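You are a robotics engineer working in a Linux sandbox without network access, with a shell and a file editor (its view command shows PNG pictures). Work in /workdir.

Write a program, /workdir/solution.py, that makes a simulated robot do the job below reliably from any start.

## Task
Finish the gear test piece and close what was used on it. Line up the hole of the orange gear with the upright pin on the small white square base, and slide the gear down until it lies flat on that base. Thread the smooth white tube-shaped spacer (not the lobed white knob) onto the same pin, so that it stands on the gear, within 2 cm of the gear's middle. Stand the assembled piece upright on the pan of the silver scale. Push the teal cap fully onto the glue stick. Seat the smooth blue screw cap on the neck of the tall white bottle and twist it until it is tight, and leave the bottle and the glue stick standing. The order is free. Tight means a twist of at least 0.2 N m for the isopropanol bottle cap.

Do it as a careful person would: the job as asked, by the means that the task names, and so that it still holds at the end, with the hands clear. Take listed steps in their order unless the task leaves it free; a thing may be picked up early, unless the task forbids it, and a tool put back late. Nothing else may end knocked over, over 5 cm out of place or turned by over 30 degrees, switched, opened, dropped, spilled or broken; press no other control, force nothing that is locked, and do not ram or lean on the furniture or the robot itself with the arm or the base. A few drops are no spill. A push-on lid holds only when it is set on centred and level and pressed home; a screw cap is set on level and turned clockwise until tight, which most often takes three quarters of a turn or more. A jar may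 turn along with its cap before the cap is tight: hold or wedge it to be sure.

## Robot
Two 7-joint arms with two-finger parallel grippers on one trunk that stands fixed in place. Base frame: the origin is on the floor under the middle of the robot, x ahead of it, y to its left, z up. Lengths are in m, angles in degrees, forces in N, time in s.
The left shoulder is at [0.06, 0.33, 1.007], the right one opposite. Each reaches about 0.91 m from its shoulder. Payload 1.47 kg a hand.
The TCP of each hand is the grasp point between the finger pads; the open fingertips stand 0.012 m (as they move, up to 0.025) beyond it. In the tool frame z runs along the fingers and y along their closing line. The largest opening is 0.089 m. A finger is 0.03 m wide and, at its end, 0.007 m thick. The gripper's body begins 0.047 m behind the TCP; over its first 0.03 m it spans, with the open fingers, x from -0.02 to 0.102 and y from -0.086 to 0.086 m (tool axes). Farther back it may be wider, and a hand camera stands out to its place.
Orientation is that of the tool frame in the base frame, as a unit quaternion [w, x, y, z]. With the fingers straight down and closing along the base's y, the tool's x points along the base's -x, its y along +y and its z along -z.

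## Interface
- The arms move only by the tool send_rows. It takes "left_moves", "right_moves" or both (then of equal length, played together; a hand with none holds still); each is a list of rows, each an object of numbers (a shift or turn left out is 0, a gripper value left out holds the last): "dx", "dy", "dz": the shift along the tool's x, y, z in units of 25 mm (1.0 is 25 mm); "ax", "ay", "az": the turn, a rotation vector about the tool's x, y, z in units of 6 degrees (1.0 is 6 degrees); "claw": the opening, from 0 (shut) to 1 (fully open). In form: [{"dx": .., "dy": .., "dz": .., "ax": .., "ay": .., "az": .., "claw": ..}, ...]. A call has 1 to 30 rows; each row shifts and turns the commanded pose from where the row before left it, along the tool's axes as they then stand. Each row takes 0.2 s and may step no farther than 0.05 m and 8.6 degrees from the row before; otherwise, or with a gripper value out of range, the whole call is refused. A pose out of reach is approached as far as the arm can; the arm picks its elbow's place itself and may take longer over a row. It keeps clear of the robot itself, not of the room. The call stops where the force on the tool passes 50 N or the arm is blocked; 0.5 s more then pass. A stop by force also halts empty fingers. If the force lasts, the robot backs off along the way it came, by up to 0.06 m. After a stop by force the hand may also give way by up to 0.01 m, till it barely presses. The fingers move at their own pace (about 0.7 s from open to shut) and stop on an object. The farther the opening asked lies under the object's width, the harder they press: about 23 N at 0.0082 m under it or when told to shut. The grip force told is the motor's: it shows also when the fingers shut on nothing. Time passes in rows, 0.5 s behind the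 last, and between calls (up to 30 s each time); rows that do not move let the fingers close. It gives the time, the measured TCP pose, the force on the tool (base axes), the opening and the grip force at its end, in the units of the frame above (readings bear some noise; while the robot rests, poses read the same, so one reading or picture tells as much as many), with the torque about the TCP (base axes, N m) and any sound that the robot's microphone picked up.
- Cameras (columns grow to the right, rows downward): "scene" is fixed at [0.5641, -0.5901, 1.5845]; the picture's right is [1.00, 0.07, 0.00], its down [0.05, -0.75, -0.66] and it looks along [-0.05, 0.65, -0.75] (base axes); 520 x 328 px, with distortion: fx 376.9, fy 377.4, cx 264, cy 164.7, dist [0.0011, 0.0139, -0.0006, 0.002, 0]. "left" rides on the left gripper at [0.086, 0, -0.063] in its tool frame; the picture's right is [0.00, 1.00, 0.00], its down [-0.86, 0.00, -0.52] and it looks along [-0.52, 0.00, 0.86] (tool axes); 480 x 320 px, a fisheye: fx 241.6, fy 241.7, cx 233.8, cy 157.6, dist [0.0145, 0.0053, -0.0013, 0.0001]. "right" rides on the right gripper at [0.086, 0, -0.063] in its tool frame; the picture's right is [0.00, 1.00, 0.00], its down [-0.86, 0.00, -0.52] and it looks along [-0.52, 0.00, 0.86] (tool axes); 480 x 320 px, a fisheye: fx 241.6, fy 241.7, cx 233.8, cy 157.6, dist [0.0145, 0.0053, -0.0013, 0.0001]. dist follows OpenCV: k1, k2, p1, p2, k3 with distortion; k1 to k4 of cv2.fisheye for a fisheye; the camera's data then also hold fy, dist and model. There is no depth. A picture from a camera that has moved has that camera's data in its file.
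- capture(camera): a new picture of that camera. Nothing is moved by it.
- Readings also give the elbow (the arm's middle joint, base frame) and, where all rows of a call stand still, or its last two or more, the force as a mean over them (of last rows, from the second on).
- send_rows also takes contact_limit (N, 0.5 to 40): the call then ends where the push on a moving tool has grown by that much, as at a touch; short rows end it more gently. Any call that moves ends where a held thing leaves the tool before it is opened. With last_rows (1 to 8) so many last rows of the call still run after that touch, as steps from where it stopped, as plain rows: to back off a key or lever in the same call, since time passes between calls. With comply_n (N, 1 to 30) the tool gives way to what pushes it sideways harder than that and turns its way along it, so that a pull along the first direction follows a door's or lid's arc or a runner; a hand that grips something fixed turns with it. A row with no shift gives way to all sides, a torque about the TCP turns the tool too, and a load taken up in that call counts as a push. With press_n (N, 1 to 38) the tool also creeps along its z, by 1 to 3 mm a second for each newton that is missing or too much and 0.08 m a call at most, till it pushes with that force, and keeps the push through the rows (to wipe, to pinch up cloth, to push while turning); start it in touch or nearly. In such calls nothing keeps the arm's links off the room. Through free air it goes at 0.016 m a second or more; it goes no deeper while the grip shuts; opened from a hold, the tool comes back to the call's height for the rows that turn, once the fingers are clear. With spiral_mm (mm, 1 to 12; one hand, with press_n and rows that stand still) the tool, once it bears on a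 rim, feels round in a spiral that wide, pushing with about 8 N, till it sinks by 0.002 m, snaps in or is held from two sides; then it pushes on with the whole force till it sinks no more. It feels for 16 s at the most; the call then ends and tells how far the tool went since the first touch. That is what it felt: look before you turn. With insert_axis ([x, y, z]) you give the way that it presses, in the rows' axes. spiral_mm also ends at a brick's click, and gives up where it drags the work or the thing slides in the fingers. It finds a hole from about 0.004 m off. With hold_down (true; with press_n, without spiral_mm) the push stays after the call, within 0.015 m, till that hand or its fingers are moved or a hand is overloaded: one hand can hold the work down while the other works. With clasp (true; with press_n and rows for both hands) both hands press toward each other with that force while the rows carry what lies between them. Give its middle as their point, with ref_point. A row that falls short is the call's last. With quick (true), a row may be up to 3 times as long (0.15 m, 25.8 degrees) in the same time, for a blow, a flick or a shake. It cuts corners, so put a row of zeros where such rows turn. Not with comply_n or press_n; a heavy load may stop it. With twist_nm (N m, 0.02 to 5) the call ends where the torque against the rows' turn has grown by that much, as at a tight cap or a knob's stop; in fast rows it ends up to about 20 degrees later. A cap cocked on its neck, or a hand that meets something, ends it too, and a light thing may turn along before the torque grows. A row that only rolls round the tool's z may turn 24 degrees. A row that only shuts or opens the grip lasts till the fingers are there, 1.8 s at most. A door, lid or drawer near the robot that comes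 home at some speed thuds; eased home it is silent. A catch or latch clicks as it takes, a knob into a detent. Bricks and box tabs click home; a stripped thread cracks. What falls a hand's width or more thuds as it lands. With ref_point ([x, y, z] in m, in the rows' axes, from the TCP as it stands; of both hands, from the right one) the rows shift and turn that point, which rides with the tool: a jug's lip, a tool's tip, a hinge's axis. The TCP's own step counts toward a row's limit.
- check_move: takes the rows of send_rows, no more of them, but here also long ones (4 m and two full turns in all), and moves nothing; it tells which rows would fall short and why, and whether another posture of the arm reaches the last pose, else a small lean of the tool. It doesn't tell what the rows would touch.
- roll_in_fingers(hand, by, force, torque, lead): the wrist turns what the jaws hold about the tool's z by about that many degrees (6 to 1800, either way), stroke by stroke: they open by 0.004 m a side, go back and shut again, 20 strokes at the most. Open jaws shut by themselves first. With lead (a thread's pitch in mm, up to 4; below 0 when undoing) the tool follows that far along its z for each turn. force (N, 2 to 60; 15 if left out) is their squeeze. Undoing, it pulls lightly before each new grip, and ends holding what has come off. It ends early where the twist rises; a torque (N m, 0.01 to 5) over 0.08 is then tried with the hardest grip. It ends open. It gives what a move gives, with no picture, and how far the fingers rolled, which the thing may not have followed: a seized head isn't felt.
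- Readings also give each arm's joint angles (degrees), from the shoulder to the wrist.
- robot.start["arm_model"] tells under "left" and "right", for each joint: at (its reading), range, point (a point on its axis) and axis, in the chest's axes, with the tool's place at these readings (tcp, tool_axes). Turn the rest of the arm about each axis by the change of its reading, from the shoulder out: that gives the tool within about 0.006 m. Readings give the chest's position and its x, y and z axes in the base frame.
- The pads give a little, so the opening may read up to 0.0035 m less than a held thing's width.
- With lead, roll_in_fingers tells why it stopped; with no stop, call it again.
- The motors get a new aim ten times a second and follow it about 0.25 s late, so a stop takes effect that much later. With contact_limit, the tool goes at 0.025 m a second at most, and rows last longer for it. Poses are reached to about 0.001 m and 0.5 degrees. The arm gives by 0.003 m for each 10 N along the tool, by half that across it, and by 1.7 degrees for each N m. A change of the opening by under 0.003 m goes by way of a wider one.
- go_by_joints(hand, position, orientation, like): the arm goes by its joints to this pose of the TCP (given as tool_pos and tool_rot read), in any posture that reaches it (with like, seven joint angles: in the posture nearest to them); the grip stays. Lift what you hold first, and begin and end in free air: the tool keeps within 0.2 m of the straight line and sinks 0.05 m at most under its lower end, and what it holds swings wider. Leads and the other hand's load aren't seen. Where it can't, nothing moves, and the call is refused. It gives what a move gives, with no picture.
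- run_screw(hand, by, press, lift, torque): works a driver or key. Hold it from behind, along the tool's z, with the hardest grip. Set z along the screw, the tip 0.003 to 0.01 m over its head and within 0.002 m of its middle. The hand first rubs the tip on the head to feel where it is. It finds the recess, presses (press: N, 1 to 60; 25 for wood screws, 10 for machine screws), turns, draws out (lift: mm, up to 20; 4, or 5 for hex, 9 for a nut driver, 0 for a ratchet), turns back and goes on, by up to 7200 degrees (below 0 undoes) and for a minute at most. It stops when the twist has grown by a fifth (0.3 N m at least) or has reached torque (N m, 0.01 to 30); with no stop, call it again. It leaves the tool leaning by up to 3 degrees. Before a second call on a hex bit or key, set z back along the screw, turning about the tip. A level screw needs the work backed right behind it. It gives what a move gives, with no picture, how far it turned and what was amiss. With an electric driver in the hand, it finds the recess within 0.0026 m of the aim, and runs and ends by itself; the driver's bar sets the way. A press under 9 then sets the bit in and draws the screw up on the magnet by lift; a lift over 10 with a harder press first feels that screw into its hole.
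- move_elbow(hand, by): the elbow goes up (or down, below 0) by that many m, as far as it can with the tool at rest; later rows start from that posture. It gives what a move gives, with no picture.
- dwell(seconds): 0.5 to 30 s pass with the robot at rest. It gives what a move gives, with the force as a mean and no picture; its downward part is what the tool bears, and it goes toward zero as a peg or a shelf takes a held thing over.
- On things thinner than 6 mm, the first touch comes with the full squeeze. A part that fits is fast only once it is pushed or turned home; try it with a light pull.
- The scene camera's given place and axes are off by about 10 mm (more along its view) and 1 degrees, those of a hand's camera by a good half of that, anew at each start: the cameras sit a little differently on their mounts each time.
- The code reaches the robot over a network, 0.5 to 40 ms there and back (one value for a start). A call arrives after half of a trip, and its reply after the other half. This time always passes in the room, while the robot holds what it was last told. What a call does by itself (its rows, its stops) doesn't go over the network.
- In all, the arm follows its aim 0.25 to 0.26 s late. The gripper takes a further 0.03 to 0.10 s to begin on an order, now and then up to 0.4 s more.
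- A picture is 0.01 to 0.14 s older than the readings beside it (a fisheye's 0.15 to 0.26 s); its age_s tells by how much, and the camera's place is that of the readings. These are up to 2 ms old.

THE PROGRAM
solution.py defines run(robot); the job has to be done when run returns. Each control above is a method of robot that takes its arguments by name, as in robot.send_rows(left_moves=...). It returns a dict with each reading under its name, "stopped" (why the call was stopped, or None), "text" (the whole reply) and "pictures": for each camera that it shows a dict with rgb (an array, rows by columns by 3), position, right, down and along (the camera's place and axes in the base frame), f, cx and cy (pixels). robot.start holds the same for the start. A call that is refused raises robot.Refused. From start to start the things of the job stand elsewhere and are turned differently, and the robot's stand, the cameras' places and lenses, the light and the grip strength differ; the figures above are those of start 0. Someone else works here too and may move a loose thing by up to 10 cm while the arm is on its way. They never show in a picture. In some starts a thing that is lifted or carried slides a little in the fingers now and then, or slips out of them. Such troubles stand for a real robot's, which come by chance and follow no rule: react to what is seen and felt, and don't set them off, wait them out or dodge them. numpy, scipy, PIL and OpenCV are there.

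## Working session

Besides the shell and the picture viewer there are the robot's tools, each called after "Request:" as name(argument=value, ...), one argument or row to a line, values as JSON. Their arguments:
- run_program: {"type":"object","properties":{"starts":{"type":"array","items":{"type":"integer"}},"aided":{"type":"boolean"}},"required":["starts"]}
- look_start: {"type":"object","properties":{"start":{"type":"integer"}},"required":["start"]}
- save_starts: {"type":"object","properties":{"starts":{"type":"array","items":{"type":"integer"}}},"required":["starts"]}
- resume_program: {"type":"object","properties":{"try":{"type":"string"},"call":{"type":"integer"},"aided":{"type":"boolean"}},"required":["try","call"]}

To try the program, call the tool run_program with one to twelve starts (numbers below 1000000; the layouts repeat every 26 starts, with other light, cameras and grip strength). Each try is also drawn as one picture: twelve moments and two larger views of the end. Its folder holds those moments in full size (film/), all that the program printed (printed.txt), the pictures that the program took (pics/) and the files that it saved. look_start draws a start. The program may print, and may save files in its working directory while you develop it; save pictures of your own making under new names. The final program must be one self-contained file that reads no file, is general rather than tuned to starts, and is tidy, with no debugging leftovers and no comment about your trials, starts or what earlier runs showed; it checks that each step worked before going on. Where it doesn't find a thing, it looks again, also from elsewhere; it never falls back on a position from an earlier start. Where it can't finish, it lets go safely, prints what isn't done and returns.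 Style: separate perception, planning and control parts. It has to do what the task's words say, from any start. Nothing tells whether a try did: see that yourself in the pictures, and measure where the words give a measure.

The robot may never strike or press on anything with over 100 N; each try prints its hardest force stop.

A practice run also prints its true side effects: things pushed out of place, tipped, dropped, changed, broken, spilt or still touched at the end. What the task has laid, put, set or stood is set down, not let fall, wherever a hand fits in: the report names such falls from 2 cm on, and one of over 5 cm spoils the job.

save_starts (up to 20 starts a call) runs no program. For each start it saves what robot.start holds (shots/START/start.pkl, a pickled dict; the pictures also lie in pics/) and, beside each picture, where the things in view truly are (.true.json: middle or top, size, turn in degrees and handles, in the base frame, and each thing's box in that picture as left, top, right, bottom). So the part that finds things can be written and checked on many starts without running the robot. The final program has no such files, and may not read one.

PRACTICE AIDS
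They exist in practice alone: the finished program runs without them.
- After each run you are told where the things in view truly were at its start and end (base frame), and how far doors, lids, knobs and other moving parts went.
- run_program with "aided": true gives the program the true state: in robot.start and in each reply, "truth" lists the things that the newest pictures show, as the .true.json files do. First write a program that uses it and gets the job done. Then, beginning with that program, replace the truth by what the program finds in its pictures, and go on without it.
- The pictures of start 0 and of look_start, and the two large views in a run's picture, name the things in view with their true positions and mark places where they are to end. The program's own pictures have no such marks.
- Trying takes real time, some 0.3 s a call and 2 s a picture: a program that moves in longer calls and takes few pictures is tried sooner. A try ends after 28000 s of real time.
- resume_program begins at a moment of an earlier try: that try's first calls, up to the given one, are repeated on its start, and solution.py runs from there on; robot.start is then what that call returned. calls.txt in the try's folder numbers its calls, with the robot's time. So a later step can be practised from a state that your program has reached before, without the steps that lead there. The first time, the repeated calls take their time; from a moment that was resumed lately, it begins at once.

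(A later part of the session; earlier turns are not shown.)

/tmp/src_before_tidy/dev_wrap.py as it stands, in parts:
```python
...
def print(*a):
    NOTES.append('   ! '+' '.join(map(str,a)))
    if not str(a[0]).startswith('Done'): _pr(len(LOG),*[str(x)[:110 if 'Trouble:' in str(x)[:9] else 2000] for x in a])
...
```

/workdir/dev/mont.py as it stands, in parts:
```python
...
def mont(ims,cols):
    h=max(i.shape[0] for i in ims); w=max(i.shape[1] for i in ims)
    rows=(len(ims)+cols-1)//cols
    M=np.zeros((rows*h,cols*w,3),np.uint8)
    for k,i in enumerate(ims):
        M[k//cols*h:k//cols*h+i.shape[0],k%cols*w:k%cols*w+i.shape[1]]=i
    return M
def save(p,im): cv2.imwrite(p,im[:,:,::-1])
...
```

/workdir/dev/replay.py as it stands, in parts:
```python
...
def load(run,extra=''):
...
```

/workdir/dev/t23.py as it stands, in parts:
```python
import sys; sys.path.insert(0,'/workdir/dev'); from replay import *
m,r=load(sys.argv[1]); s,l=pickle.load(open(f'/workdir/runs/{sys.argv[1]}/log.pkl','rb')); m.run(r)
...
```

View /workdir/runs/032_start2006/film.png

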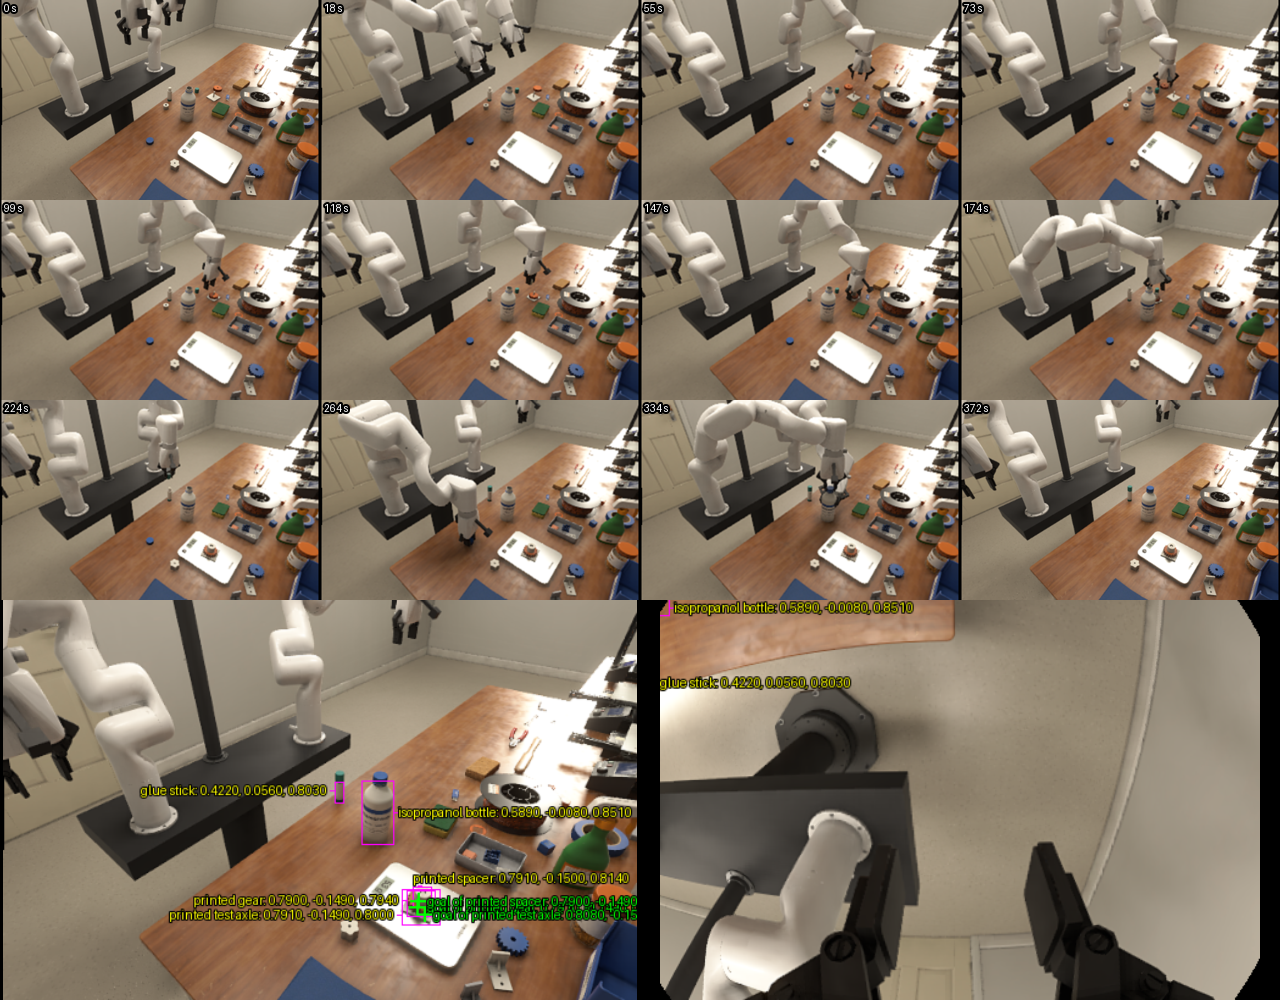

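```bash
cd /workdir; ls runs/032_start2006 runs/032_start2006/film; ls runs/032_start2006/pics | tail -6; tail -22 runs/032_start2006/calls.txt | cut -c1-220; cat dev/mont.py; cat dev/tw.py
```

```text
runs/032_start2006:
calls.txt
film
film.png
pics
printed.txt
solution.py

runs/032_start2006/film:
00_0s.png
01_18s.png
02_55s.png
03_73s.png
04_99s.png
05_118s.png
06_147s.png
07_174s.png
08_224s.png
09_264s.png
10_334s.png
11_372s.png
271_right.json
271_right.png
274_right.json
274_right.png
308_right.json
308_right.png
252 341.0 s dwell
253 342.6 s send_rows
254 343.6 s dwell
255 344.6 s dwell
256 345.6 s dwell
257 346.5 s send_rows
258 347.5 s dwell
259 348.5 s dwell
260 349.5 s dwell
261 350.4 s send_rows
262 351.4 s dwell
263 352.4 s dwell
264 353.4 s dwell
265 355.1 s send_rows
266 356.2 s send_rows
267 357.1 s send_rows
268 363.6 s send_rows
269 364.9 s send_rows
270 366.0 s send_rows
271 367.0 s dwell
272 367.0 s capture
273 372.2 s send_rows
import sys,pickle,cv2,numpy as np
def mont(ims,cols):
    h=max(i.shape[0] for i in ims); w=max(i.shape[1] for i in ims)
    rows=(len(ims)+cols-1)//cols
    M=np.zeros((rows*h,cols*w,3),np.uint8)
    for k,i in enumerate(ims):
        M[k//cols*h:k//cols*h+i.shape[0],k%cols*w:k%cols*w+i.shape[1]]=i
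    return M
def save(p,im): cv2.imwrite(p,im[:,:,::-1])
if __name__=='__main__':
    cam=sys.argv[1]; a=list(map(int,sys.argv[2].split(','))); sc=float(sys.argv[3]); cols=int(sys.argv[4])
    ims=[]
    for s in a:
        st=pickle.load(open(f'shots/{s}/start.pkl','rb'))
        for c in cam.split(','):
            im=cv2.resize(st['pictures'][c]['rgb'],None,fx=sc,fy=sc,interpolation=cv2.INTER_CUBIC)
            cv2.putText(im,str(s),(5,20),0,0.7,(255,255,0),2)
            ims.append(im)
    save(sys.argv[5],mont(ims,cols))
import sys,pickle,glob,numpy as np
for f in sorted(glob.glob(f'/workdir/runs/{sys.argv[1]}/log.pkl')):
    s,l=pickle.load(open(f,'rb')); out=[]; y=None; b0=None
    def yaws(r,o=[None,None]):
        for x in r.get('truth') or []:
            if x['name']=='isopropanol bottle': o[0]=x['yaw']
            if x['name']=='isopropanol bottle cap': o[1]=x['yaw']
        return list(o)
    prev=s
    for i,(n,k,r,st) in enumerate(l):
        y=yaws(r)
        if st[-1]=='turn_cap':
            h='left' if 'left_moves' in k else 'right'
            d=r[h+'_joint angles'][6]-prev[h+'_joint angles'][6]
            j=i+1
            while j<len(l) and 'bears_twist' in l[j][3]: j+=1
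            tw=[abs(x[2][h+'_wrist_torque'][2]) for x in l[max(j-3,i+1):j] if x[0]=='dwell']
            out.append(f"[{i+1} {d:.0f}deg {'S' if r['stopped'] else '-'} {abs(r[h+'_wrist_torque'][2]):.2f}>{np.mean(tw) if tw else 0:.2f}x{(j-i-1)//4} F{np.hypot(*r[h+'_force'][:2]):.0f} b{y[0]:.0f} {r.get('heard') or ''}]")
        if 'left_width' in r: prev=r
    print(f.split('/')[-2][4:],*out,f'end b{y[0]:.0f}')
```

```bash
cd /workdir; cat > dev/ends.py <<'E'
import sys,glob; sys.path.insert(0,'/workdir/dev'); from mont import *
ims=[]
for d in sorted(glob.glob(f'/workdir/runs/{sys.argv[1]}_*')):
    im=cv2.imread(sorted(glob.glob(d+'/film/*.png'))[-1])[:,:,::-1]; h,w=im.shape[:2]
    im=cv2.resize(im[int(.28*h):int(.95*h),int(.30*w):int(.85*w)],(400,305),interpolation=cv2.INTER_CUBIC).copy(); cv2.putText(im,d.split('start')[-1],(5,20),0,.6,(255,255,0),2); ims.append(im)
save('/tmp/ends.png',mont(ims,4))
E
python dev/ends.py 032
```

```text
(no output)
```

View /tmp/ends.png

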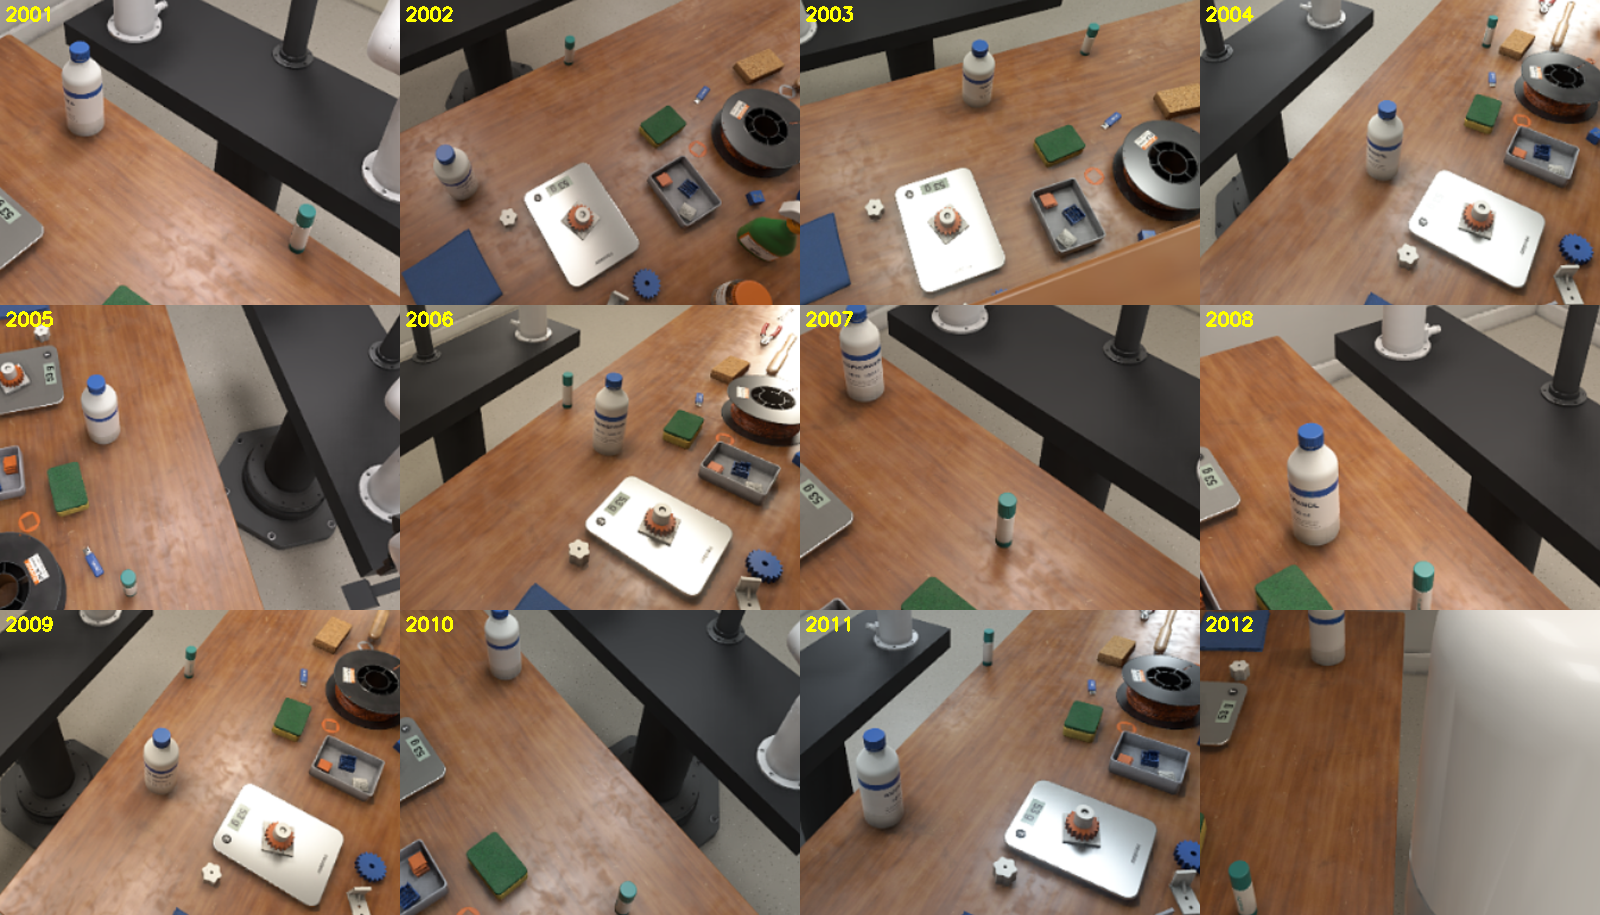

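Request:
run_program(
  starts=[2013,2014,2015,2016,2017,2018,2019,2020,2021,2022,2023,2024],
)

```text
start 2013: the program ran to its end; ended at 341 s after 260 calls; force stops 0; side effects: none; picture: runs/033_start2013/film.png
truly, at the start (base frame, m): printed gear middle [0.525, 0.127, 0.768], turned 131.0 degrees; test axle foot top [0.394, 0.179, 0.767], turned -61.0 degrees; printed spacer middle [0.376, -0.154, 0.772], turned 91.0 degrees; printed test axle middle [0.394, 0.179, 0.782], turned -61.0 degrees; kitchen scale pan top [0.758, -0.05, 0.778], turned -90.0 degrees; glue stick middle [0.575, 0.388, 0.803], turned 87.0 degrees; isopropanol bottle middle [0.561, -0.014, 0.851], turned -143.0 degrees; glue stick cap middle [0.45, 0.33, 0.774], turned -90.0 degrees; isopropanol bottle cap middle [0.5, -0.15, 0.768], turned -90.0 degrees; kitchen scale tare button middle [0.654, -0.105, 0.779], slid to -0.0 (shut 0.0, open 0.002)
truly, at the end (base frame, m): printed gear middle [0.739, -0.049, 0.794], turned 128.0 degrees; test axle foot top [0.739, -0.05, 0.785], turned -70.0 degrees; printed spacer middle [0.738, -0.05, 0.814], turned 112.0 degrees; printed test axle middle [0.739, -0.05, 0.8], turned -70.0 degrees; kitchen scale pan top [0.758, -0.05, 0.778], turned -90.0 degrees; glue stick middle [0.575, 0.388, 0.803], turned 87.0 degrees; isopropanol bottle middle [0.565, -0.013, 0.851], turned -168.0 degrees; glue stick cap middle [0.575, 0.388, 0.842], turned -80.0 degrees
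truly, parts that move: kitchen scale tare button slides from 0 (shut) to 2 (open) mm: -0 at the start, -0 to -0 on the way, -0 at the end
Done: the test piece, assembled and on the scale
Done: the cap on the glue stick
Done: the cap tight on the bottle

start 2014: the program ran to its end; ended at 696 s after 549 calls; force stops 0; side effects: glue stick/cap tipped; picture: runs/033_start2014/film.png
truly, at the start (base frame, m): printed gear middle [0.409, 0.099, 0.768], turned -30.0 degrees; test axle foot top [0.537, 0.051, 0.767], turned 148.0 degrees; printed spacer middle [0.43, -0.047, 0.772], turned -50.0 degrees; printed test axle middle [0.537, 0.051, 0.782], turned 148.0 degrees; kitchen scale pan top [0.758, -0.05, 0.778], turned -90.0 degrees; glue stick middle [0.49, 0.249, 0.803], turned 175.0 degrees; isopropanol bottle middle [0.468, -0.273, 0.851], turned -134.0 degrees; glue stick cap middle [0.45, 0.33, 0.774], turned -90.0 degrees; isopropanol bottle cap middle [0.5, -0.15, 0.768], turned -90.0 degrees; sponge middle [0.65, 0.24, 0.776]
truly, at the end (base frame, m): printed gear middle [0.739, -0.049, 0.794], turned -101.0 degrees; test axle foot top [0.739, -0.05, 0.785], turned 110.0 degrees; printed spacer middle [0.739, -0.049, 0.814], turned -97.0 degrees; printed test axle middle [0.739, -0.05, 0.8], turned 110.0 degrees; kitchen scale pan top [0.758, -0.05, 0.778], turned -90.0 degrees; glue stick middle [0.49, 0.249, 0.803], turned 175.0 degrees; isopropanol bottle middle [0.472, -0.273, 0.851], turned -158.0 degrees; isopropanol bottle cap middle [0.472, -0.273, 0.939], turned 54.0 degrees; glue stick cap middle [0.462, 0.333, 0.773], turned -34.0 degrees
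truly, parts that move: kitchen scale tare button slides from 0 (shut) to 2 (open) mm: -0 at the start, -0 to -0 on the way, -0 at the end
Done: the test piece, assembled and on the scale
Trouble: the move was stopped: stopped in row 14 (left hand): the held thing left the tool; the commanded pose is now the measured one
Trouble: the glue cap is nowhere to be seen
Trouble: the glue cap is nowhere to be seen
Trouble: the glue cap is nowhere to be seen
Trouble: the glue cap is nowhere to be seen
Trouble: the glue cap is nowhere to be seen
Trouble: the glue cap is nowhere to be seen
Trouble: the glue cap is nowhere to be seen
Not done: the cap on the glue stick
Done: the cap tight on the bottle

start 2015: the program ran to its end; ended at 323 s after 234 calls; force stops 0; side effects: none; picture: runs/033_start2015/film.png
truly, at the start (base frame, m): printed gear middle [0.361, 0.372, 0.768], turned -99.0 degrees; test axle foot top [0.412, 0.011, 0.767], turned -147.0 degrees; printed spacer middle [0.504, 0.091, 0.772], turned -138.0 degrees; printed test axle middle [0.412, 0.011, 0.782], turned -147.0 degrees; kitchen scale pan top [0.758, -0.1, 0.778], turned -90.0 degrees; glue stick middle [0.434, 0.465, 0.803], turned -13.0 degrees; isopropanol bottle middle [0.582, -0.308, 0.851], turned 96.0 degrees; isopropanol bottle cap middle [0.5, -0.2, 0.768], turned -90.0 degrees; glue stick cap middle [0.45, 0.28, 0.774], turned -90.0 degrees
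truly, at the end (base frame, m): printed gear middle [0.739, -0.101, 0.794], turned -156.0 degrees; test axle foot top [0.739, -0.101, 0.785], turned -160.0 degrees; printed spacer middle [0.739, -0.101, 0.814], turned -161.0 degrees; printed test axle middle [0.739, -0.101, 0.8], turned -160.0 degrees; kitchen scale pan top [0.758, -0.1, 0.778], turned -90.0 degrees; glue stick middle [0.435, 0.465, 0.803], turned -13.0 degrees; isopropanol bottle middle [0.585, -0.309, 0.851], turned 69.0 degrees; glue stick cap middle [0.435, 0.465, 0.842], turned -60.0 degrees; isopropanol bottle cap middle [0.585, -0.309, 0.939], turned -30.0 degrees
truly, parts that move: kitchen scale tare button slides from 0 (shut) to 2 (open) mm: -0 at the start, -0 to -0 on the way, -0 at the end; filament dryer key slides from 0 (shut) to 3 (open) mm: -0 at the start, -0 to -0 on the way, -0 at the end
Done: the test piece, assembled and on the scale
Done: the cap on the glue stick
Done: the cap tight on the bottle

start 2016: the program ran to its end; ended at 400 s after 308 calls; force stops 0; side effects: none; picture: runs/033_start2016/film.png
truly, at the start (base frame, m): printed gear middle [0.546, 0.399, 0.768], turned -155.0 degrees; test axle foot top [0.555, 0.106, 0.767], turned -146.0 degrees; printed spacer middle [0.441, 0.02, 0.772], turned 153.0 degrees; printed test axle middle [0.555, 0.106, 0.782], turned -146.0 degrees; kitchen scale pan top [0.758, -0.05, 0.778], turned -90.0 degrees; glue stick middle [0.424, 0.419, 0.803], turned 65.0 degrees; isopropanol bottle middle [0.37, -0.098, 0.851], turned -2.0 degrees; glue stick cap middle [0.45, 0.33, 0.774], turned -90.0 degrees; isopropanol bottle cap middle [0.5, -0.15, 0.768], turned -90.0 degrees; sponge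 middle [0.65, 0.24, 0.776]; usb stick middle [0.625, 0.39, 0.764], turned -70.0 degrees
truly, at the end (base frame, m): printed gear middle [0.739, -0.049, 0.794], turned 164.0 degrees; test axle foot top [0.739, -0.049, 0.785], turned -160.0 degrees; printed spacer middle [0.738, -0.049, 0.814], turned 160.0 degrees; printed test axle middle [0.739, -0.049, 0.8], turned -160.0 degrees; kitchen scale pan top [0.758, -0.05, 0.778], turned -90.0 degrees; glue stick middle [0.425, 0.42, 0.803], turned 65.0 degrees; isopropanol bottle middle [0.371, -0.098, 0.851], turned -18.0 degrees; glue stick cap middle [0.425, 0.42, 0.842], turned -150.0 degrees
truly, parts that move: kitchen scale tare button slides from 0 (shut) to 2 (open) mm: -0 at the start, -0 to -0 on the way, -0 at the end
Done: the test piece, assembled and on the scale
Done: the cap on the glue stick
Done: the cap tight on the bottle

start 2017: the program ran to its end; ended at 340 s after 252 calls; force stops 0; side effects: none; picture: runs/033_start2017/film.png
truly, at the start (base frame, m): printed gear middle [0.352, 0.137, 0.768], turned 175.0 degrees; test axle foot top [0.5, 0.002, 0.767], turned 51.0 degrees; printed spacer middle [0.526, 0.123, 0.772], turned 110.0 degrees; printed test axle middle [0.5, 0.002, 0.782], turned 51.0 degrees; kitchen scale pan top [0.708, -0.1, 0.778], turned -90.0 degrees; glue stick middle [0.471, 0.218, 0.803], turned -156.0 degrees; isopropanol bottle middle [0.332, -0.16, 0.851], turned 65.0 degrees; isopropanol bottle cap middle [0.45, -0.2, 0.768], turned -90.0 degrees; kitchen scale tare button middle [0.604, -0.155, 0.779], slid to -0.0 (shut 0.0, open 0.002); printed knob middle [0.61, -0.23, 0.772], turned 12.0 degrees; glue stick cap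 middle [0.4, 0.28, 0.774], turned -90.0 degrees; kitchen scale middle [0.69, -0.1, 0.769], turned -90.0 degrees; sponge middle [0.6, 0.19, 0.776]; cleaning cloth middle [0.665, -0.385, 0.763], its own corners [[0.584, -0.314, 0.761], [0.583, -0.32, 0.763], [0.588, -0.319, 0.764], [0.591, -0.316, 0.766]], 27% lying open
truly, at the end (base frame, m): printed gear middle [0.689, -0.098, 0.794], turned 137.0 degrees; test axle foot top [0.689, -0.098, 0.785], turned 20.0 degrees; printed spacer middle [0.69, -0.099, 0.814], turned 39.0 degrees; printed test axle middle [0.689, -0.098, 0.8], turned 20.0 degrees; kitchen scale pan top [0.708, -0.1, 0.778], turned -90.0 degrees; glue stick middle [0.473, 0.218, 0.803], turned -157.0 degrees; isopropanol bottle middle [0.333, -0.161, 0.851], turned 45.0 degrees; isopropanol bottle cap middle [0.333, -0.161, 0.939], turned -102.0 degrees; sanding block middle [0.585, 0.52, 0.775], turned -95.0 degrees
truly, parts that move: kitchen scale tare button slides from 0 (shut) to 2 (open) mm: -0 at the start, -0 to -0 on the way, -0 at the end
Done: the test piece, assembled and on the scale
Done: the cap on the glue stick
Done: the cap tight on the bottle

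start 2018: the program ran to its end; ended at 892 s after 704 calls; force stops 0; side effects: glue stick/cap tipped; picture: runs/033_start2018/film.png
truly, at the start (base frame, m): printed gear middle [0.521, 0.274, 0.768], turned 30.0 degrees; test axle foot top [0.464, 0.141, 0.767], turned 7.0 degrees; printed spacer middle [0.446, -0.13, 0.772], turned -112.0 degrees; printed test axle middle [0.464, 0.141, 0.782], turned 7.0 degrees; kitchen scale pan top [0.758, -0.05, 0.778], turned -90.0 degrees; glue stick middle [0.438, 0.389, 0.803], turned 107.0 degrees; isopropanol bottle middle [0.442, 0.05, 0.851], turned 105.0 degrees; glue stick cap middle [0.45, 0.33, 0.774], turned -90.0 degrees; isopropanol bottle cap middle [0.5, -0.15, 0.768], turned -90.0 degrees; kitchen scale tare button middle [0.654, -0.105, 0.779], slid to -0.0 (shut 0.0, open 0.002); printed knob middle [0.66, -0.18, 0.772], turned 12.0 degrees; sponge middle [0.65, 0.24, 0.776]; kitchen scale middle [0.74, -0.05, 0.769], turned -90.0 degrees; usb stick middle [0.625, 0.39, 0.764], turned -70.0 degrees
truly, at the end (base frame, m): printed gear middle [0.739, -0.049, 0.794], turned 52.0 degrees; test axle foot top [0.739, -0.049, 0.785], turned 20.0 degrees; printed spacer middle [0.738, -0.049, 0.814], turned -28.0 degrees; printed test axle middle [0.739, -0.049, 0.8], turned 20.0 degrees; kitchen scale pan top [0.758, -0.05, 0.778], turned -90.0 degrees; glue stick middle [0.438, 0.389, 0.803], turned 107.0 degrees; isopropanol bottle middle [0.534, -0.001, 0.851], turned 86.0 degrees; glue stick cap middle [0.444, 0.351, 0.773], turned -162.0 degrees
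truly, parts that move: kitchen scale tare button slides from 0 (shut) to 2 (open) mm: -0 at the start, -0 to -0 on the way, -0 at the end
Trouble: the move was stopped: stopped in row 9 (left hand): the held thing left the tool; the commanded pose is now the measured one
Done: the test piece, assembled and on the scale
Trouble: the move was stopped: stopped in row 11 (left hand): the held thing left the tool; the commanded pose is now the measured one
Trouble: the glue cap is nowhere to be seen
Trouble: the glue cap is nowhere to be seen
Trouble: the glue cap is nowhere to be seen
Trouble: the glue cap is nowhere to be seen
Trouble: the glue cap is nowhere to be seen
Trouble: the glue cap is nowhere to be seen
Trouble: the glue cap is nowhere to be seen
Not done: the cap on the glue stick
Done: the cap tight on the bottle

start 2019: the program ran to its end; ended at 334 s after 244 calls; force stops 0; side effects: none; picture: runs/033_start2019/film.png
truly, at the start (base frame, m): printed gear middle [0.532, 0.328, 0.768], turned 103.0 degrees; test axle foot top [0.462, 0.15, 0.767], turned 178.0 degrees; printed spacer middle [0.369, -0.029, 0.772], turned -120.0 degrees; printed test axle middle [0.462, 0.15, 0.782], turned 178.0 degrees; kitchen scale pan top [0.758, -0.1, 0.778], turned -90.0 degrees; glue stick middle [0.543, 0.024, 0.803], turned -130.0 degrees; isopropanol bottle middle [0.406, -0.249, 0.851], turned -146.0 degrees; glue stick cap middle [0.45, 0.28, 0.774], turned -90.0 degrees; isopropanol bottle cap middle [0.5, -0.2, 0.768], turned -90.0 degrees; sponge middle [0.65, 0.19, 0.776]; kitchen scale tare button middle [0.654, -0.155, 0.779], slid to -0.0 (shut 0.0, open 0.002)
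truly, at the end (base frame, m): printed gear middle [0.739, -0.099, 0.794], turned -12.0 degrees; test axle foot top [0.74, -0.1, 0.785], turned 110.0 degrees; printed spacer middle [0.74, -0.1, 0.814], turned -179.0 degrees; printed test axle middle [0.74, -0.1, 0.8], turned 110.0 degrees; kitchen scale pan top [0.758, -0.1, 0.778], turned -90.0 degrees; glue stick middle [0.544, 0.023, 0.803], turned -130.0 degrees; isopropanol bottle middle [0.409, -0.249, 0.851], turned 178.0 degrees; isopropanol bottle cap middle [0.409, -0.249, 0.939], turned 91.0 degrees
truly, parts that move: kitchen scale tare button slides from 0 (shut) to 2 (open) mm: -0 at the start, -0 to -0 on the way, -0 at the end
Done: the test piece, assembled and on the scale
Done: the cap on the glue stick
Done: the cap tight on the bottle

start 2020: the program ran to its end; ended at 328 s after 243 calls; force stops 0; side effects: none; picture: runs/033_start2020/film.png
truly, at the start (base frame, m): printed gear middle [0.616, -0.031, 0.768], turned -146.0 degrees; test axle foot top [0.632, -0.164, 0.767], turned -176.0 degrees; printed spacer middle [0.459, 0.153, 0.772], turned -39.0 degrees; printed test axle middle [0.632, -0.164, 0.782], turned -176.0 degrees; kitchen scale pan top [0.808, -0.15, 0.778], turned -90.0 degrees; glue stick middle [0.611, 0.316, 0.803], turned 26.0 degrees; isopropanol bottle middle [0.447, -0.075, 0.851], turned 45.0 degrees; glue stick cap middle [0.5, 0.23, 0.774], turned -90.0 degrees; isopropanol bottle cap middle [0.55, -0.25, 0.768], turned -90.0 degrees
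truly, at the end (base frame, m): printed gear middle [0.79, -0.15, 0.794], turned -156.0 degrees; test axle foot top [0.789, -0.15, 0.785], turned -170.0 degrees; printed spacer middle [0.787, -0.15, 0.814], turned -83.0 degrees; printed test axle middle [0.789, -0.15, 0.8], turned -170.0 degrees; kitchen scale pan top [0.808, -0.15, 0.778], turned -90.0 degrees; glue stick middle [0.613, 0.316, 0.803], turned 26.0 degrees; isopropanol bottle middle [0.455, -0.076, 0.851], turned 32.0 degrees
truly, parts that move: kitchen scale tare button slides from 0 (shut) to 2 (open) mm: -0 at the start, -0 to -0 on the way, -0 at the end
Done: the test piece, assembled and on the scale
Done: the cap on the glue stick
Done: the cap tight on the bottle

start 2021: the program ran to its end; ended at 339 s after 243 calls; force stops 0; side effects: none; picture: runs/033_start2021/film.png
truly, at the start (base frame, m): printed gear middle [0.369, 0.283, 0.768], turned -134.0 degrees; test axle foot top [0.555, 0.054, 0.767], turned -22.0 degrees; printed spacer middle [0.513, -0.033, 0.772], turned 158.0 degrees; printed test axle middle [0.555, 0.054, 0.782], turned -22.0 degrees; kitchen scale pan top [0.758, -0.1, 0.778], turned -90.0 degrees; glue stick middle [0.55, 0.294, 0.803], turned -168.0 degrees; isopropanol bottle middle [0.476, -0.342, 0.851], turned 68.0 degrees; glue stick cap middle [0.45, 0.28, 0.774], turned -90.0 degrees; isopropanol bottle cap middle [0.5, -0.2, 0.768], turned -90.0 degrees; sponge middle [0.65, 0.19, 0.776]; kitchen scale tare button middle [0.654, -0.155, 0.779], slid to -0.0 (shut 0.0, open 0.002)
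truly, at the end (base frame, m): printed gear middle [0.74, -0.098, 0.794], turned 160.0 degrees; test axle foot top [0.74, -0.099, 0.785], turned -70.0 degrees; printed spacer middle [0.739, -0.1, 0.814], turned 120.0 degrees; printed test axle middle [0.74, -0.099, 0.8], turned -70.0 degrees; kitchen scale pan top [0.758, -0.1, 0.778], turned -90.0 degrees; glue stick middle [0.551, 0.294, 0.803], turned -168.0 degrees; isopropanol bottle middle [0.478, -0.341, 0.851], turned 41.0 degrees; isopropanol bottle cap middle [0.478, -0.341, 0.939], turned -19.0 degrees; glue stick cap middle [0.551, 0.294, 0.842], turned -60.0 degrees
truly, parts that move: kitchen scale tare button slides from 0 (shut) to 2 (open) mm: -0 at the start, -0 to -0 on the way, -0 at the end
Done: the test piece, assembled and on the scale
Done: the cap on the glue stick
Done: the cap tight on the bottle

start 2022: the program ran to its end; ended at 367 s after 272 calls; force stops 0; side effects: none; picture: runs/033_start2022/film.png
truly, at the start (base frame, m): printed gear middle [0.325, 0.109, 0.768], turned -71.0 degrees; test axle foot top [0.483, 0.3, 0.767], turned -4.0 degrees; printed spacer middle [0.462, 0.167, 0.772], turned 102.0 degrees; printed test axle middle [0.483, 0.3, 0.782], turned -4.0 degrees; kitchen scale pan top [0.708, -0.1, 0.778], turned -90.0 degrees; glue stick middle [0.478, 0.474, 0.803], turned -96.0 degrees; isopropanol bottle middle [0.523, -0.168, 0.851], turned 81.0 degrees; isopropanol bottle cap middle [0.45, -0.2, 0.768], turned -90.0 degrees; kitchen scale tare button middle [0.604, -0.155, 0.779], slid to -0.0 (shut 0.0, open 0.002); glue stick cap middle [0.4, 0.28, 0.774], turned -90.0 degrees; printed knob middle [0.61, -0.23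, 0.772], turned 12.0 degrees; kitchen scale middle [0.69, -0.1, 0.769], turned -90.0 degrees
truly, at the end (base frame, m): printed gear middle [0.689, -0.1, 0.794], turned -60.0 degrees; test axle foot top [0.689, -0.1, 0.785], turned -30.0 degrees; printed spacer middle [0.689, -0.099, 0.814], turned 95.0 degrees; printed test axle middle [0.689, -0.1, 0.8], turned -30.0 degrees; kitchen scale pan top [0.708, -0.1, 0.778], turned -90.0 degrees; glue stick middle [0.479, 0.474, 0.803], turned -96.0 degrees; isopropanol bottle middle [0.524, -0.164, 0.851], turned 54.0 degrees; glue stick cap middle [0.479, 0.474, 0.842], turned -59.0 degrees; sanding block middle [0.585, 0.52, 0.775], turned -95.0 degrees
truly, parts that move: kitchen scale tare button slides from 0 (shut) to 2 (open) mm: -0 at the start, -0 to -0 on the way, -0 at the end
Done: the test piece, assembled and on the scale
Done: the cap on the glue stick
Done: the cap tight on the bottle

start 2023: the program ran to its end; ended at 346 s after 260 calls; force stops 0; side effects: none; picture: runs/033_start2023/film.png
truly, at the start (base frame, m): printed gear middle [0.484, 0.293, 0.768], turned 81.0 degrees; test axle foot top [0.599, 0.287, 0.767], turned 14.0 degrees; printed spacer middle [0.621, 0.157, 0.772], turned -154.0 degrees; printed test axle middle [0.599, 0.287, 0.782], turned 14.0 degrees; kitchen scale pan top [0.808, -0.15, 0.778], turned -90.0 degrees; glue stick middle [0.626, 0.061, 0.803], turned 91.0 degrees; isopropanol bottle middle [0.584, -0.364, 0.851], turned 103.0 degrees; glue stick cap middle [0.5, 0.23, 0.774], turned -90.0 degrees; isopropanol bottle cap middle [0.55, -0.25, 0.768], turned -90.0 degrees
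truly, at the end (base frame, m): printed gear middle [0.79, -0.15, 0.794], turned 128.0 degrees; test axle foot top [0.789, -0.149, 0.785], turned 10.0 degrees; printed spacer middle [0.789, -0.148, 0.814], turned 173.0 degrees; printed test axle middle [0.789, -0.149, 0.8], turned 10.0 degrees; kitchen scale pan top [0.808, -0.15, 0.778], turned -90.0 degrees; glue stick middle [0.629, 0.062, 0.803], turned 91.0 degrees; isopropanol bottle middle [0.585, -0.363, 0.851], turned 87.0 degrees; isopropanol bottle cap middle [0.585, -0.363, 0.939], turned 20.0 degrees
truly, parts that move: kitchen scale tare button slides from 0 (shut) to 2 (open) mm: -0 at the start, -0 to -0 on the way, -0 at the end; filament dryer key slides from 0 (shut) to 3 (open) mm: -0 at the start, -0 to -0 on the way, -0 at the end
Done: the test piece, assembled and on the scale
Done: the cap on the glue stick
Done: the cap tight on the bottle

start 2024: the program ran to its end; ended at 390 s after 291 calls; force stops 0; side effects: none; picture: runs/033_start2024/film.png
truly, at the start (base frame, m): printed gear middle [0.452, 0.188, 0.768], turned 68.0 degrees; test axle foot top [0.54, 0.051, 0.767], turned 125.0 degrees; printed spacer middle [0.459, 0.003, 0.772], turned 67.0 degrees; printed test axle middle [0.54, 0.051, 0.782], turned 125.0 degrees; kitchen scale pan top [0.708, -0.1, 0.778], turned -90.0 degrees; glue stick middle [0.339, 0.339, 0.803], turned 121.0 degrees; isopropanol bottle middle [0.372, 0.028, 0.851], turned -45.0 degrees; glue stick cap middle [0.4, 0.28, 0.774], turned -90.0 degrees; usb stick middle [0.575, 0.34, 0.764], turned -70.0 degrees; sponge middle [0.6, 0.19, 0.776]; isopropanol bottle cap middle [0.45, -0.2, 0.768], turned -90.0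 degrees
truly, at the end (base frame, m): printed gear middle [0.689, -0.099, 0.794], turned -67.0 degrees; test axle foot top [0.689, -0.1, 0.785], turned 20.0 degrees; printed spacer middle [0.689, -0.1, 0.814], turned 151.0 degrees; printed test axle middle [0.689, -0.1, 0.8], turned 20.0 degrees; kitchen scale pan top [0.708, -0.1, 0.778], turned -90.0 degrees; glue stick middle [0.34, 0.338, 0.803], turned 121.0 degrees; isopropanol bottle middle [0.374, 0.029, 0.851], turned -77.0 degrees; glue stick cap middle [0.34, 0.338, 0.842], turned -50.0 degrees
truly, parts that move: kitchen scale tare button slides from 0 (shut) to 2 (open) mm: -0 at the start, -0 to -0 on the way, -0 at the end
Done: the test piece, assembled and on the scale
Done: the cap on the glue stick
Done: the cap tight on the bottle
```

```bash
cd /workdir; python - <<'E'
import pickle,glob,collections,numpy as np
C=collections.Counter(); H=collections.Counter()
for f in sorted(sum((glob.glob(f'runs/{a}/log.pkl') for a in ('017_*','018_*','020_*','023_*','027_*')),[])):
    s,l=pickle.load(open(f,'rb')); T={}
    for n,k,r,st in l:
        for x in r.get('truth') or []: T[x['name']]=x
        if r.get('heard'): H[str(r['heard'])]+=1
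    C[tuple((T[n]['centre'][2],T[n].get('tilt')) for n in ('isopropanol bottle cap','glue stick cap'))]+=1
print(C,H)
E
python dev/tw.py '027_*'
```

```text
Counter({((0.939, 0), (0.842, 0)): 55, ((0.938, 0), (0.842, 0)): 1}) Counter({'snap': 56, 'thud': 1})
start1030 [197 93deg - 0.00>0.00x0 F1 b86 ] [226 172deg S 0.20>0.34x5 F0 b86 ] end b85
start1031 [182 92deg - 0.04>0.00x0 F1 b-159 ] [212 166deg S 0.27>0.33x6 F2 b-160 ] end b-160
start1032 [193 99deg - 0.04>0.00x0 F1 b29 ] [223 182deg S 0.27>0.32x6 F1 b31 ] end b30
start1033 [308 96deg - 0.04>0.00x0 F2 b46 ] [339 184deg S 0.34>0.32x6 F2 b47 ] end b46
start1034 [193 98deg - 0.06>0.00x0 F0 b66 ] [219 180deg S 0.31>0.34x5 F0 b66 ] end b66
start1035 [242 95deg - 0.00>0.00x0 F0 b80 ] [270 185deg S 0.24>0.32x5 F1 b80 ] end b80
start1036 [242 98deg - 0.02>0.00x0 F0 b-59 ] [274 180deg S 0.28>0.33x6 F1 b-59 ] end b-60
start1037 [190 97deg - 0.00>0.00x0 F1 b52 ] [221 194deg S 0.21>0.32x6 F0 b53 ] end b52
start1038 [172 87deg - 0.04>0.00x0 F2 b-16 ] [204 167deg S 0.26>0.33x5 F2 b-16 ] end b-16
start1039 [212 92deg - 0.00>0.00x0 F1 b56 ] [243 170deg S 0.27>0.33x5 F1 b58 ] end b58
start1040 [349 96deg - 0.01>0.00x0 F0 b148 ] [376 177deg S 0.27>0.30x1 F1 b149 ] end b149
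start1041 [177 95deg - 0.01>0.00x0 F1 b161 ] [209 175deg S 0.26>0.33x5 F1 b161 ] end b160
```

```bash
cd /workdir; cp solution.py /tmp/solution_v1.py; cp -r src /tmp/src_v1; for r in 2014 2018; do ls runs/033_start$r/pics | grep png | tr '\n' ' '; echo; done; sed -n 112,150p runs/033_start2014/calls.txt | tr '\n' ';'
```

```text
000_left.png 000_right.png 000_scene.png 003_left.png 005_right.png 009_left.png 011_right.png 015_left.png 017_right.png 020_left.png 023_right.png 026_left.png 028_right.png 032_left.png 034_right.png 038_left.png 040_right.png 047_left.png 050_left.png 054_left.png 058_left.png 061_left.png 068_left.png 072_left.png 075_left.png 088_left.png 095_right.png 098_right.png 103_right.png 107_right.png 110_right.png 122_right.png 126_right.png 129_right.png 140_right.png 148_right.png 154_left.png 157_left.png 167_left.png 173_left.png 176_left.png 180_left.png 184_left.png 187_right.png 190_left.png 192_right.png 195_left.png 197_right.png 201_left.png 203_right.png 206_left.png 208_right.png 211_left.png 213_right.png 217_left.png 219_right.png 223_left.png 227_left.png 230_left.png 235_left.png 237_right.png 240_left.png 242_right.png 245_left.png 247_right.png 250_left.png 253_right.png 256_left.png 258_right.png 261_left.png 263_right.png 266_left.png 268_right.png 273_left.png 276_left.png 280_left.png 284_left.png 286_right.png 289_left.png 291_right.png 295_left.png 297_right.png 300_left.png 302_right.png 305_left.png 307_right.png 310_left.png 312_right.png 315_left.png 318_right.png 322_left.png 325_left.png 329_left.png 333_left.png 335_right.png 338_left.png 340_right.png 343_left.png 345_right.png 349_left.png 351_right.png 354_left.png 356_right.png 359_left.png 361_right.png 364_left.png 366_right.png 371_left.png 374_left.png 377_left.png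 381_left.png 384_right.png 387_left.png 389_right.png 392_left.png 394_right.png 397_left.png 399_right.png 402_left.png 404_right.png 407_left.png 409_right.png 413_left.png 415_right.png 419_left.png 422_left.png 425_left.png 430_left.png 432_right.png 435_left.png 437_right.png 440_left.png 442_right.png 445_left.png 447_right.png 450_left.png 452_right.png 456_left.png 458_right.png 461_left.png 463_right.png 467_left.png 470_left.png 473_left.png 478_left.png 480_right.png 483_left.png 485_right.png 488_left.png 490_right.png 493_left.png 495_right.png 498_left.png 500_right.png 503_left.png 505_right.png 509_left.png 511_right.png 516_right.png 519_right.png 528_right.png 531_right.png 535_right.png 543_right.png 548_right.png 553_right.png 559_right.png 562_right.png 596_right.png 
000_left.png 000_right.png 000_scene.png 003_left.png 005_right.png 009_left.png 011_right.png 015_left.png 017_right.png 020_left.png 023_right.png 026_left.png 028_right.png 032_left.png 034_right.png 038_left.png 040_right.png 047_left.png 050_left.png 064_left.png 069_left.png 072_left.png 078_left.png 084_left.png 088_left.png 093_left.png 096_left.png 103_left.png 107_left.png 110_left.png 123_left.png 129_right.png 133_right.png 137_right.png 141_right.png 144_right.png 155_right.png 159_right.png 163_right.png 174_right.png 182_right.png 188_left.png 191_left.png 195_left.png 201_left.png 204_left.png 208_left.png 212_left.png 214_right.png 218_left.png 220_right.png 223_left.png 225_right.png 228_left.png 230_right.png 233_left.png 236_right.png 239_left.png 241_right.png 244_left.png 246_right.png 252_left.png 255_left.png 258_left.png 262_left.png 266_left.png 268_right.png 271_left.png 273_right.png 277_left.png 279_right.png 282_left.png 284_right.png 287_left.png 289_right.png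 292_left.png 294_right.png 298_left.png 300_right.png 303_left.png 307_left.png 311_left.png 314_left.png 318_left.png 320_right.png 324_left.png 326_right.png 329_left.png 331_right.png 334_left.png 336_right.png 339_left.png 341_right.png 344_left.png 346_right.png 350_left.png 352_right.png 356_left.png 359_left.png 363_left.png 367_left.png 369_right.png 372_left.png 374_right.png 377_left.png 379_right.png 382_left.png 385_right.png 388_left.png 390_right.png 393_left.png 395_right.png 398_left.png 400_right.png 404_left.png 408_left.png 411_left.png 415_left.png 417_right.png 420_left.png 422_right.png 426_left.png 428_right.png 431_left.png 433_right.png 436_left.png 438_right.png 441_left.png 443_right.png 446_left.png 448_right.png 453_left.png 456_left.png 459_left.png 463_left.png 465_right.png 468_left.png 470_right.png 474_left.png 476_right.png 479_left.png 481_right.png 484_left.png 486_right.png 489_left.png 491_right.png 494_left.png 496_right.png 500_left.png 504_left.png 507_left.png 511_left.png 513_right.png 516_left.png 518_right.png 521_left.png 523_right.png 526_left.png 529_right.png 532_left.png 534_right.png 537_left.png 539_right.png 542_left.png 544_right.png 548_left.png 551_left.png 555_left.png 559_left.png 561_right.png 564_left.png 566_right.png 569_left.png 571_right.png 574_left.png 576_right.png 579_left.png 581_right.png 584_left.png 586_right.png 590_left.png 592_right.png 596_left.png 599_left.png 602_left.png 606_left.png 608_right.png 611_left.png 614_right.png 617_left.png 619_right.png 622_left.png 624_right.png 627_left.png 629_right.png 632_left.png 634_right.png 637_left.png 639_right.png 644_right.png 647_right.png 652_right.png 655_right.png 658_right.png 701_right.png 706_right.png 711_right.png 717_right.png 720_right.png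 755_right.png 
112 145.0 s send_rows;113 145.9 s send_rows;114 146.8 s send_rows;115 147.8 s send_rows;116 149.2 s send_rows;117 153.3 s send_rows;118 154.4 s dwell;119 154.4 s capture;120 155.8 s send_rows;121 157.6 s send_rows;122 158.6 s send_rows;123 160.1 s send_rows;124 161.2 s send_rows;125 162.3 s dwell;126 162.3 s capture;127 167.6 s send_rows;128 168.7 s send_rows;129 172.1 s send_rows;130 173.2 s dwell;131 173.2 s capture;132 174.5 s send_rows;133 175.6 s dwell;134 175.6 s capture;135 178.1 s send_rows;136 179.1 s send_rows;137 180.0 s send_rows;138 180.9 s send_rows;139 181.8 s send_rows;140 182.8 s send_rows;141 183.9 s send_rows;142 184.9 s dwell;143 185.0 s capture;144 188.2 s send_rows;145 189.3 s send_rows;146 190.9 s send_rows;147 191.9 s dwell;148 191.9 s capture;149 195.5 s send_rows;150 196.5 s dwell;
```

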